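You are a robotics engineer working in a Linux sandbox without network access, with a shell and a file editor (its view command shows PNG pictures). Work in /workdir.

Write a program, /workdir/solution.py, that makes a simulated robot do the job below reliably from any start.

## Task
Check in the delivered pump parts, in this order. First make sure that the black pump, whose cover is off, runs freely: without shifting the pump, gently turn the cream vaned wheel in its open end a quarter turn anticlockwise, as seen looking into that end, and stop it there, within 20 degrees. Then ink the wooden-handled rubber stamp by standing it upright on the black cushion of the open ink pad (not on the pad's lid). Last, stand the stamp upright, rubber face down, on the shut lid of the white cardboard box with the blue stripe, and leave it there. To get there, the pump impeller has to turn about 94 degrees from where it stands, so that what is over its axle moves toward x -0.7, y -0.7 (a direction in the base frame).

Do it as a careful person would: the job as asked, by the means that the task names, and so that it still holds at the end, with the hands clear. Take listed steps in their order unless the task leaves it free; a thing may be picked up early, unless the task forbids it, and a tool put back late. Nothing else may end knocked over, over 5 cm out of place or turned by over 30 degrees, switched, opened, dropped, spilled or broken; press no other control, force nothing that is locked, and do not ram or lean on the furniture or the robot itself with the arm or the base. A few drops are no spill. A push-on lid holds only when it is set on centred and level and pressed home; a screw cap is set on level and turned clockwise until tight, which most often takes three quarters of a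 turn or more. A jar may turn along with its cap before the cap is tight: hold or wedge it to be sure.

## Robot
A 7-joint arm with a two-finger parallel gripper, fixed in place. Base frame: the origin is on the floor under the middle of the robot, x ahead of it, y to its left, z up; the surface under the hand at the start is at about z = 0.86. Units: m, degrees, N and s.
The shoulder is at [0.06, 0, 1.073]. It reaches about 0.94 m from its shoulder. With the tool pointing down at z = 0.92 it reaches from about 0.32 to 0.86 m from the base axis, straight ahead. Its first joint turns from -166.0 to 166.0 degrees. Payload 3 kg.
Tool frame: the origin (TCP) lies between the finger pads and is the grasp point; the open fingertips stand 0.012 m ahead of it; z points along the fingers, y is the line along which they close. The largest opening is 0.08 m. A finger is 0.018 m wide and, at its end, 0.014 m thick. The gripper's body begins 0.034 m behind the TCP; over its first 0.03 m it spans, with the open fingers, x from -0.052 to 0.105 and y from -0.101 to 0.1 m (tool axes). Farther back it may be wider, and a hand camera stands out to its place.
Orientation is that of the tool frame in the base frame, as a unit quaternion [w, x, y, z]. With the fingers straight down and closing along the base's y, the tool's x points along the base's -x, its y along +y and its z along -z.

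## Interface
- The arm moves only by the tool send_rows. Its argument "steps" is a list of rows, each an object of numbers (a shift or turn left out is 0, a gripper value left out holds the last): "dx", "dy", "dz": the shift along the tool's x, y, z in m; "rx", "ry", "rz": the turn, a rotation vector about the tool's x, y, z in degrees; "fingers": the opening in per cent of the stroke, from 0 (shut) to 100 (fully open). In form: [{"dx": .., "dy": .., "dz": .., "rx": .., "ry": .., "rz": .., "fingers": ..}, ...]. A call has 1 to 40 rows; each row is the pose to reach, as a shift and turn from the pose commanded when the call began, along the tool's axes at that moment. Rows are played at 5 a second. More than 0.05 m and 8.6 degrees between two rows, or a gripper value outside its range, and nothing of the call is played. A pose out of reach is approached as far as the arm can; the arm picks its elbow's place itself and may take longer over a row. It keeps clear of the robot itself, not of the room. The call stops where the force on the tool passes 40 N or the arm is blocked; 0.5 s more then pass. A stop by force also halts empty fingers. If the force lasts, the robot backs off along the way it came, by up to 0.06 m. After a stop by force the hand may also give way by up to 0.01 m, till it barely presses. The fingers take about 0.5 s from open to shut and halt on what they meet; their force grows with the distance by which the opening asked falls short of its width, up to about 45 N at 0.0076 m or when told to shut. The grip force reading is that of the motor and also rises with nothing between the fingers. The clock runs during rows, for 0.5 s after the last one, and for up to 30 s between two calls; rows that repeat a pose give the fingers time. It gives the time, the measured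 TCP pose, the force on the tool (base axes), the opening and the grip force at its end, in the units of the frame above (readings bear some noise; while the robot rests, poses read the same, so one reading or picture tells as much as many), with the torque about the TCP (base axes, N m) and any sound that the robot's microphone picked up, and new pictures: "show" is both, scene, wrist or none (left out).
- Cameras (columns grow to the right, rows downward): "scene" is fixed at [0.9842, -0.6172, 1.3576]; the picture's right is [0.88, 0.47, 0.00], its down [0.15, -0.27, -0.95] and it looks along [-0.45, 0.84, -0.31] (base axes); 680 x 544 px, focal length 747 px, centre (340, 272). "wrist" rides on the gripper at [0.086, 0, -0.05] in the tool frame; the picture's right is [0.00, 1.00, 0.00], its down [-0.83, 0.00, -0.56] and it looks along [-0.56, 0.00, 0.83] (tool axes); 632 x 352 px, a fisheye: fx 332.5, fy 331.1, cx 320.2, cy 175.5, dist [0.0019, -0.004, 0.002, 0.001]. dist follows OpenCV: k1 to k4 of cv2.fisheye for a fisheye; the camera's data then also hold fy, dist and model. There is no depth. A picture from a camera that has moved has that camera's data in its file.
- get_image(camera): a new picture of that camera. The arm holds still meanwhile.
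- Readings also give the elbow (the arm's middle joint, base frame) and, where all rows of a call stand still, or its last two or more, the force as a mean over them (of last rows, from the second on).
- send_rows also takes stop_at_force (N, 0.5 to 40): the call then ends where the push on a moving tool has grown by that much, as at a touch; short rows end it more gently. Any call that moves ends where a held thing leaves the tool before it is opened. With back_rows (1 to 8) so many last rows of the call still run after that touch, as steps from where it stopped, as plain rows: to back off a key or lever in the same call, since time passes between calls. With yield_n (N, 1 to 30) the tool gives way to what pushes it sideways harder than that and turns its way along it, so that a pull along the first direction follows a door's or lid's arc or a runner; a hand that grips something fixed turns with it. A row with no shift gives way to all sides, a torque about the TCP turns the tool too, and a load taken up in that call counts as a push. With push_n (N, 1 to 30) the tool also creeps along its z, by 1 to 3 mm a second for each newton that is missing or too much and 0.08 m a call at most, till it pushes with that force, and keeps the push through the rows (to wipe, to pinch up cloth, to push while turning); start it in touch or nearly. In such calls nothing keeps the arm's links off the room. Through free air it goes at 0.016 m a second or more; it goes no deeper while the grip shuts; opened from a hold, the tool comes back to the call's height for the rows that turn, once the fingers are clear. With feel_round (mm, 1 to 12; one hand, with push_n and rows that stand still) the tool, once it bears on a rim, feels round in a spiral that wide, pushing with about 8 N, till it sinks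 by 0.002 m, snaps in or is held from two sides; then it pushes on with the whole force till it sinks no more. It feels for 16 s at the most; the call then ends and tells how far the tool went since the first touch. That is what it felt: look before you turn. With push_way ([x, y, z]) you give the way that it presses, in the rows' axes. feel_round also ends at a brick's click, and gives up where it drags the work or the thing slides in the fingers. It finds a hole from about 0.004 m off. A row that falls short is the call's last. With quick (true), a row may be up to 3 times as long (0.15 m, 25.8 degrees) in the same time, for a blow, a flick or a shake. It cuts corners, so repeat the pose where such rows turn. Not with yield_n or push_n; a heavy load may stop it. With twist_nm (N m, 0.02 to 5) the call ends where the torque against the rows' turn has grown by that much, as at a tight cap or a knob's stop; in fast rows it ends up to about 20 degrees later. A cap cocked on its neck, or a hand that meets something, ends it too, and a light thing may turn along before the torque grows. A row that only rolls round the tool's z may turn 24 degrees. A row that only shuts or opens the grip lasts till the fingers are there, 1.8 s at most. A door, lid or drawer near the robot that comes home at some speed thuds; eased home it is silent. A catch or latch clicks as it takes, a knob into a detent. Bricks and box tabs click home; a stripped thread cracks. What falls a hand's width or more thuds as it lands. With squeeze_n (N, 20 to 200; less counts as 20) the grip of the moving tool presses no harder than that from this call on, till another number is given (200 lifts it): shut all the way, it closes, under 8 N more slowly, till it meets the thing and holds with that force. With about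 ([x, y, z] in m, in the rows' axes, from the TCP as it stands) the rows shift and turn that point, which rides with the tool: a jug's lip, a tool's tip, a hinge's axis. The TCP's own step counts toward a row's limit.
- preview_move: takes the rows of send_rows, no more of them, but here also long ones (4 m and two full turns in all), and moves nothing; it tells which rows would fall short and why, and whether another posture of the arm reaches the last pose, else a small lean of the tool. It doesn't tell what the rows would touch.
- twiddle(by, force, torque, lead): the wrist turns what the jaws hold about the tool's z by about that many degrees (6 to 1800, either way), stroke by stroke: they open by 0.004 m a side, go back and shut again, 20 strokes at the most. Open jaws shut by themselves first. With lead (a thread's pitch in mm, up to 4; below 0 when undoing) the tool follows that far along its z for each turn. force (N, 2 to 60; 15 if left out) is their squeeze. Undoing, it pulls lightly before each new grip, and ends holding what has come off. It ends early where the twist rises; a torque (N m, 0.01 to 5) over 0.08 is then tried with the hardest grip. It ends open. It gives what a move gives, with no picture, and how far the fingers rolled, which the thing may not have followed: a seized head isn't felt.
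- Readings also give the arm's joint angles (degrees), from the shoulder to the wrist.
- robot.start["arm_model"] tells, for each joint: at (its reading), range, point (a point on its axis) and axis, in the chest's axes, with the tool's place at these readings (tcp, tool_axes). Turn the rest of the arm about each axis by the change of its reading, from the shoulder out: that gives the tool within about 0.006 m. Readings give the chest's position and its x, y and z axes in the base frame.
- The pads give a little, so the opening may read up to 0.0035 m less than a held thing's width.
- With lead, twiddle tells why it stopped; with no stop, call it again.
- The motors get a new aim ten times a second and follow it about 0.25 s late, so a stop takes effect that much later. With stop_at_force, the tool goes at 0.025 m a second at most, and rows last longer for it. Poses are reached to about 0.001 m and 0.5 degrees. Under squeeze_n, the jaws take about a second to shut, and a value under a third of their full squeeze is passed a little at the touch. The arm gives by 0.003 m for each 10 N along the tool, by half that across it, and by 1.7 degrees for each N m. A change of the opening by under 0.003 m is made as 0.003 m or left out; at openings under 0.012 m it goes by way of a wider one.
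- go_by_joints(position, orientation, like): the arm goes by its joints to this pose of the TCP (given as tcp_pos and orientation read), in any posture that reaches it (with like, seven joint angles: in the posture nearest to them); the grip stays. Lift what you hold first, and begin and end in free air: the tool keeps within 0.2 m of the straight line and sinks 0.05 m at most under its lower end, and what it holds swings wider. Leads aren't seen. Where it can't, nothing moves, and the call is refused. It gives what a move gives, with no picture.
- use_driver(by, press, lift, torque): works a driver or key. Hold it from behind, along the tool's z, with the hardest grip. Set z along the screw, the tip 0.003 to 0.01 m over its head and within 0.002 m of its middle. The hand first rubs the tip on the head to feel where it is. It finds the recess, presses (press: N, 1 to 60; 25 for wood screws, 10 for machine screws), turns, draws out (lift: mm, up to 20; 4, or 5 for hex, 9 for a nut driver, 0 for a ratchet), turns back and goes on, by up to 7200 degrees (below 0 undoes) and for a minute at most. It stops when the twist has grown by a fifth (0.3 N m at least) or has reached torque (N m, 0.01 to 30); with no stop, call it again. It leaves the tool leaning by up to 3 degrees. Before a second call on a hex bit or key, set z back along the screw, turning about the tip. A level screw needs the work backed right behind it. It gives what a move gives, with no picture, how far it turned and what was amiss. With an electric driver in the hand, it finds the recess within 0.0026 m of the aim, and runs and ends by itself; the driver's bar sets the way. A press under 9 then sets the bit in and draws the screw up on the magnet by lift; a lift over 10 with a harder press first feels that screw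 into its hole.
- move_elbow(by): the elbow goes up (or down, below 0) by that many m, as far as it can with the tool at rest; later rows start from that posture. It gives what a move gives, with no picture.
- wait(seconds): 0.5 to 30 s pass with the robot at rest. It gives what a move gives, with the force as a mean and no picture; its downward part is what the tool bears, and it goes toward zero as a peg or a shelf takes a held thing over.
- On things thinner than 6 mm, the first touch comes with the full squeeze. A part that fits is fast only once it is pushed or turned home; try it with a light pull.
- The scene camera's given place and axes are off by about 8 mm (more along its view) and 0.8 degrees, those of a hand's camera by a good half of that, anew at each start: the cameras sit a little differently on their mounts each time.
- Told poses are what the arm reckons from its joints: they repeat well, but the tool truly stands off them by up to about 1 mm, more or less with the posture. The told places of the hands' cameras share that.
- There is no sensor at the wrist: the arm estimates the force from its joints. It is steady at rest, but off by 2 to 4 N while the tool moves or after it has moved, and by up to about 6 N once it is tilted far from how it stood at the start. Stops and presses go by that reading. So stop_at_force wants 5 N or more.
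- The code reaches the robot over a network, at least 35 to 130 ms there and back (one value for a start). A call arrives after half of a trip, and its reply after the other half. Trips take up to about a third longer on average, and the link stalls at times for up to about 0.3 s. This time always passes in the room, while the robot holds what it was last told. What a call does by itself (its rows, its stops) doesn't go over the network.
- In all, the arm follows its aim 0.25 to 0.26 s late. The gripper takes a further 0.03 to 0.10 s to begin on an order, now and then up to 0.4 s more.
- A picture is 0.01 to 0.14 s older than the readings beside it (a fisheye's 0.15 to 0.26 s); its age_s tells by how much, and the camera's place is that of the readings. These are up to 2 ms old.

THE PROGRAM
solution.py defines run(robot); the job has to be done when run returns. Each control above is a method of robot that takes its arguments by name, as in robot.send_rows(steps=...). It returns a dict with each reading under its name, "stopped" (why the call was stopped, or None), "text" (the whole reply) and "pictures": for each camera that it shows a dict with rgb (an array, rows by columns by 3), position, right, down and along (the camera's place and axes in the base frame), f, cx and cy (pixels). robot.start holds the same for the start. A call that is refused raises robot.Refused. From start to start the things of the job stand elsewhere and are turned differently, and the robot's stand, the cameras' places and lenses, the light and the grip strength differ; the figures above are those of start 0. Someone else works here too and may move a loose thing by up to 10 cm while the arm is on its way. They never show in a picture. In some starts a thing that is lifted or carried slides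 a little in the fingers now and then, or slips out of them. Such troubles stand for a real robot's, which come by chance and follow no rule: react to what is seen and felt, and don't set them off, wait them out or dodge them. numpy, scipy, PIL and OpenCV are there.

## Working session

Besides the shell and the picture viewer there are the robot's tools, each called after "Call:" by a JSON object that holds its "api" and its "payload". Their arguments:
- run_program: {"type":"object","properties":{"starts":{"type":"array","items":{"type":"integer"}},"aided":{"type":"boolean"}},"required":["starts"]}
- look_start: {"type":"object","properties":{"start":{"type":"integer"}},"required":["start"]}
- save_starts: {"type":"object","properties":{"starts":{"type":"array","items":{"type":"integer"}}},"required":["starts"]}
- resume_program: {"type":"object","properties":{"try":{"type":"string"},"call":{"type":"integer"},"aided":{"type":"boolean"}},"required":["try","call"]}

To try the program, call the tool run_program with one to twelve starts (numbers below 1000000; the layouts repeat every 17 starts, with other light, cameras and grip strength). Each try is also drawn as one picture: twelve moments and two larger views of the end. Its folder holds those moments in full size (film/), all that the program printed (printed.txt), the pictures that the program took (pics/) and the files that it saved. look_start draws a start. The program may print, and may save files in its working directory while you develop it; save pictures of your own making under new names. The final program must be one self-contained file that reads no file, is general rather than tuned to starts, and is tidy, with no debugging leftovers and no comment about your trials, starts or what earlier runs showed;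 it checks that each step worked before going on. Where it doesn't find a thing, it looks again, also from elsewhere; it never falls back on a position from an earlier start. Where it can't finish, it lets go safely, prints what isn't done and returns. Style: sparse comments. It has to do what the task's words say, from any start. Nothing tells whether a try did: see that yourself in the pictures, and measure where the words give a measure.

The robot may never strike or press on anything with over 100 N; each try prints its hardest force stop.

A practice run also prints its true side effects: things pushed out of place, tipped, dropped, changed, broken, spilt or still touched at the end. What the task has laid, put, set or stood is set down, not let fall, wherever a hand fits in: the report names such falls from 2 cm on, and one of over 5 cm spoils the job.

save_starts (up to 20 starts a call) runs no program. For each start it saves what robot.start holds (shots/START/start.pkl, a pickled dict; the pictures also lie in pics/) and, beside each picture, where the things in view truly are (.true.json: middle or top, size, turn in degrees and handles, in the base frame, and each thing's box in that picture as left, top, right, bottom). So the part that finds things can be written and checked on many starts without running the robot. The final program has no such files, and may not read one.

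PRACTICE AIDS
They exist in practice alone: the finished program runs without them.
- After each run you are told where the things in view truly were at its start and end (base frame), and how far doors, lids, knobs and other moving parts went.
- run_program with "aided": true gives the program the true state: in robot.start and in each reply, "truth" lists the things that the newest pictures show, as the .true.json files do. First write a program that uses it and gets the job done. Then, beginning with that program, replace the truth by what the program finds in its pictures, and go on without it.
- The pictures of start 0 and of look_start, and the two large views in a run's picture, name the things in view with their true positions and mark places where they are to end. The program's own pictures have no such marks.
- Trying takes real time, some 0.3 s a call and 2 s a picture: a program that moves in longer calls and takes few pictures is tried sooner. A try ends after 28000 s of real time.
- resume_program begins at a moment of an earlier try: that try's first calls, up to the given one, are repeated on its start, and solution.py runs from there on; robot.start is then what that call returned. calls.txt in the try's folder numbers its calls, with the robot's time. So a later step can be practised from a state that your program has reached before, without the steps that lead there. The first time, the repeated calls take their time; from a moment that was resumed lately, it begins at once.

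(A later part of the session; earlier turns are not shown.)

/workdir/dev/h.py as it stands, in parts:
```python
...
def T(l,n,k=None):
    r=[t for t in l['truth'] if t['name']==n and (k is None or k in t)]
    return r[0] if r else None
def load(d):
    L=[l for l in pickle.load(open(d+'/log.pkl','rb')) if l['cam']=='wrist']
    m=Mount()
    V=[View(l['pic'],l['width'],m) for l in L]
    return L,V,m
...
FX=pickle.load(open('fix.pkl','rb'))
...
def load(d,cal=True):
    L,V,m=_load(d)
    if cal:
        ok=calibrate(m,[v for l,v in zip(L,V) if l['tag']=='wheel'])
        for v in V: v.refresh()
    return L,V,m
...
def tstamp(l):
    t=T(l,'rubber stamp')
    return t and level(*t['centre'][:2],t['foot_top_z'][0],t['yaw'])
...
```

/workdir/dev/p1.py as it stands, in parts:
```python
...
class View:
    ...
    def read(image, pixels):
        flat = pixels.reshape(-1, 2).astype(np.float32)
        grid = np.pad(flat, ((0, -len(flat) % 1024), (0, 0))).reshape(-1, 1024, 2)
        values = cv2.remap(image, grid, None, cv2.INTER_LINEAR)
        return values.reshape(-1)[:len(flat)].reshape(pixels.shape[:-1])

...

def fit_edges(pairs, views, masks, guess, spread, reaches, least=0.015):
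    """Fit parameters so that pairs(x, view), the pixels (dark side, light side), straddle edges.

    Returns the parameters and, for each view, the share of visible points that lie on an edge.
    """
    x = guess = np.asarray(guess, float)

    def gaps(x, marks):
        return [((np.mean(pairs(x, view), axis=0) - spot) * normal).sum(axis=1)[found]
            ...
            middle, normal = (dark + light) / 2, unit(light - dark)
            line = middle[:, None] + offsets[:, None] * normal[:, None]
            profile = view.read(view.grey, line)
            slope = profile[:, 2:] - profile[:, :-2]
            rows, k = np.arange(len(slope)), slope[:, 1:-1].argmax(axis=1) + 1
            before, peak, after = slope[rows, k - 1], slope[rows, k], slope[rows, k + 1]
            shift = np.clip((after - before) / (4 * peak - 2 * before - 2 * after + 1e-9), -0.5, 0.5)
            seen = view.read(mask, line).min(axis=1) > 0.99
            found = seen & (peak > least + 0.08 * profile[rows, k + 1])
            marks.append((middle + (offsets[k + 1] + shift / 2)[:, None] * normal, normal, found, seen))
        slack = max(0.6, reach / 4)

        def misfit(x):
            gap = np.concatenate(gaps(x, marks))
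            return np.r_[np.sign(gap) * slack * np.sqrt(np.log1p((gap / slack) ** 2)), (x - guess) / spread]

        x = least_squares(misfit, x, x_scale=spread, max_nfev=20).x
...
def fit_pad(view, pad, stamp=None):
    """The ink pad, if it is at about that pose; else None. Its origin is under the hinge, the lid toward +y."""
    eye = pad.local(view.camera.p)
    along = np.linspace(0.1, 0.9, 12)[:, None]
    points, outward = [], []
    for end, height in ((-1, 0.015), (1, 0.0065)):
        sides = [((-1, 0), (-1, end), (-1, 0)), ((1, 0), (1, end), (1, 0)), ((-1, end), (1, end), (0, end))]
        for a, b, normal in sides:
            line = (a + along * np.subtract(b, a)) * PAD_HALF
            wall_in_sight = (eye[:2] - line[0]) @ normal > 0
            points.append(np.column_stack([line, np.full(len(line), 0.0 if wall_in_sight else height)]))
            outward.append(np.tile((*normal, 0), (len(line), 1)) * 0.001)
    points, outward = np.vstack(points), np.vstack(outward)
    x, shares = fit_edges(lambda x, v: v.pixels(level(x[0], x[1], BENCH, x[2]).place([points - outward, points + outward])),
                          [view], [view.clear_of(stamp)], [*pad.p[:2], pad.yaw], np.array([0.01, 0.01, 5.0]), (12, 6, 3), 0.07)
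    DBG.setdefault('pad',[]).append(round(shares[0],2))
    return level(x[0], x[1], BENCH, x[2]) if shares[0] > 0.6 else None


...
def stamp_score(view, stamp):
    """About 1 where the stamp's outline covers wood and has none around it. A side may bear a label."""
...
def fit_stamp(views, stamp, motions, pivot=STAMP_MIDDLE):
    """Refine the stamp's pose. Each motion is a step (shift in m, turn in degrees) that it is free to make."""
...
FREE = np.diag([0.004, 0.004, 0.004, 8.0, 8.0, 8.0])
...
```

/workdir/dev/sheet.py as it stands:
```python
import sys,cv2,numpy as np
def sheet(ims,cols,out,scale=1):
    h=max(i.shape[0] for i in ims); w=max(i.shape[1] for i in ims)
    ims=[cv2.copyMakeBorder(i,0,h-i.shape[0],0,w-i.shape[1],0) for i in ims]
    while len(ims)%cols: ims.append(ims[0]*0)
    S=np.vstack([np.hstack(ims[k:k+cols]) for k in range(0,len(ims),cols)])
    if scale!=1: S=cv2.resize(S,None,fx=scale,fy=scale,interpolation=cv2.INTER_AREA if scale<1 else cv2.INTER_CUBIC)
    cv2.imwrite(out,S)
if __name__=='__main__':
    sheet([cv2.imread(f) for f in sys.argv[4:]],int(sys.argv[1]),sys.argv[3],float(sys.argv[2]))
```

View /workdir/v/a.png

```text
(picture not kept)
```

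```bash
cd /workdir/dev; cat > t15.py <<'E'
from h import *
import p1
S=[]
for d in list(FX)[1:]:
    L,V,m=load(d)
    for l,v in zip(L,V):
        if l['tag'] in('stamp','pre') and tstamp(l): S.append([v,tstamp(l),l])
def setx(x):
    p1.HANDLE=np.array([(x[0],x[1]),(x[2],x[3]),(x[4],x[5]),(0.022,x[6])])
    p1.BLOCK=np.array([(0,x[7]-0.0012,x[8]-0.0012),(x[9],x[7],x[8]),(x[10],x[7],x[8])])
x=np.array([0.0625,0.0155,0.054,0.0128,0.035,0.0072,0.0076,0.030,0.0145,0.005,0.0175])
for it in range(3):
    setx(x)
    for s in S:
        sc,p=fit_stamp([s[0]],tstamp(s[2]),FREE[[0,1]]*0.3); s[1]=p
    def f(x):
        setx(x); return -np.mean([stamp_score(v,p) for v,p,l in S])
    r=minimize(f,x,method='Nelder-Mead',options=dict(initial_simplex=x+np.vstack([np.zeros(11),np.eye(11)*0.001]),maxfev=400))
    x=r.x; print(x*1e3,-r.fun)
    E=np.array([s[2]['R'].T@(s[1].p-tstamp(s[2]).p) for s in S])*1e3; print(E.mean(0),E.std(0))
E
python t15.py
```

```text
[63.62 14.74 55.17 12.94 35.8   6.18  8.32 29.65 13.55  5.25 16.36] 0.8923741728067398
[ 0.97 -0.05  0.05] [0.65 0.46 0.1 ]
[63.1  14.74 56.1  13.11 36.43  6.27  8.28 29.6  13.43  4.98 16.55] 0.8992615168293318
[ 0.81 -0.09  0.04] [0.38 0.47 0.07]
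[63.01 14.74 56.2  13.17 36.64  6.27  8.24 29.61 13.4   4.9  16.6 ] 0.9005553325017294
[ 0.7  -0.1   0.02] [0.42 0.47 0.06]
```

```bash
cd /workdir/dev; python - <<'E'
s=open('p1.py').read()
import re
s=re.sub(r"HANDLE = np.array\(.*\)  #","HANDLE = np.array([(0.063, 0.0149), (0.056, 0.0132), (0.0366, 0.0064), (0.022, 0.008)])  #",s)
s=re.sub(r"BLOCK = np.array\(.*\)  #","BLOCK = np.array([(0.0, 0.0285, 0.0125), (0.005, 0.0297, 0.0136), (0.0168, 0.0297, 0.0136)])  #",s)
s=s.replace("np.array([0.01, 0.01, 5.0]), (12, 6, 3), 0.07)","np.array([0.01, 0.01, 5.0]), (12, 6, 3))")
s=s.replace("def fit_edges(pairs, views, masks, guess, spread, reaches, least=0.015):","def fit_edges(pairs, views, masks, guess, spread, reaches):").replace("(peak > least + 0.08","(peak > 0.015 + 0.08")
open('p1.py','w').write(s)
E
cat e4.py; ls ../runs/005_start6 ../runs/005_start6/pics | head -40
cat > t16.py <<'E'
from h import *
L,V,m=load('../runs/004_start6')
ims=[]
for l,v in zip(L,V):
    t=T(l,'rubber stamp'); 
    if l['tag'] in ('lift','overpad','onpad','pre'): print(l['tag'],l['p'],l['width'],t); ims.append(l['pic']['rgb'][:,:,::-1])
sheet(ims,2,'../v/a.png')
E
python t16.py
```

```text
def run(robot):
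    A=Arm(robot)
    def st(tag):
        t=thing(A.rep,'rubber stamp')
        print(tag,A.rep['time_s'],A.p,A.rep['width'],A.rep['gripper_force'],A.rep['force'],t and (t['centre'],t['tilt'],t['yaw']),A.rep['stopped'],[l for l in A.rep['text'].split('\n') if 'sound' in l or 'hear' in l])
    A.go(A.p,fingers=0); st('shut')
    p=A.p.copy()
    for k in range(1,8):
        A.go(p+[0,0,0.01*k]); st('up')
    for k in range(4):
        A.take(robot.wait(seconds=0.5)); st('wait')
../runs/005_start6:
calls.txt
film
film.png
pics
printed.txt
solution.py

../runs/005_start6/pics:
074_wrist.json
074_wrist.png
pre [0.57 0.35 0.92] 0.0801 {'name': 'rubber stamp', 'centre': [0.566, 0.349, 0.899], 'size': [0.062, 0.032, 0.078], 'yaw': 71.0, 'tilt': 0, 'foot_top_z': [0.86, 0.938], 'handles': [[0.566, 0.349, 0.921]]}
lift [0.57 0.35 0.96] 0.0301 {'name': 'rubber stamp', 'centre': [0.566, 0.348, 0.939], 'size': [0.062, 0.032, 0.078], 'yaw': 71.0, 'tilt': 0, 'foot_top_z': [0.9, 0.978], 'handles': [[0.566, 0.348, 0.96]]}
overpad [0.47 0.28 0.98] 0.0297 {'name': 'rubber stamp', 'centre': [0.474, 0.276, 0.952], 'size': [0.062, 0.032, 0.078], 'yaw': -167.0, 'tilt': 3, 'foot_top_z': [0.912, 0.993], 'handles': [[0.473, 0.275, 0.974]]}
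onpad [0.47 0.28 0.94] 0.0598 {'name': 'rubber stamp', 'centre': [0.474, 0.277, 0.913], 'size': [0.062, 0.032, 0.078], 'yaw': -167.0, 'tilt': 0, 'foot_top_z': [0.874, 0.952], 'handles': [[0.474, 0.277, 0.935]]}
lift [0.47 0.28 1.  ] 0.0 {'name': 'rubber stamp', 'centre': [0.559, 0.353, 0.876], 'size': [0.062, 0.032, 0.078], 'yaw': 118.0, 'tilt': 89, 'foot_top_z': [0.859, 0.892], 'handles': [[0.578, 0.364, 0.876]]}
```

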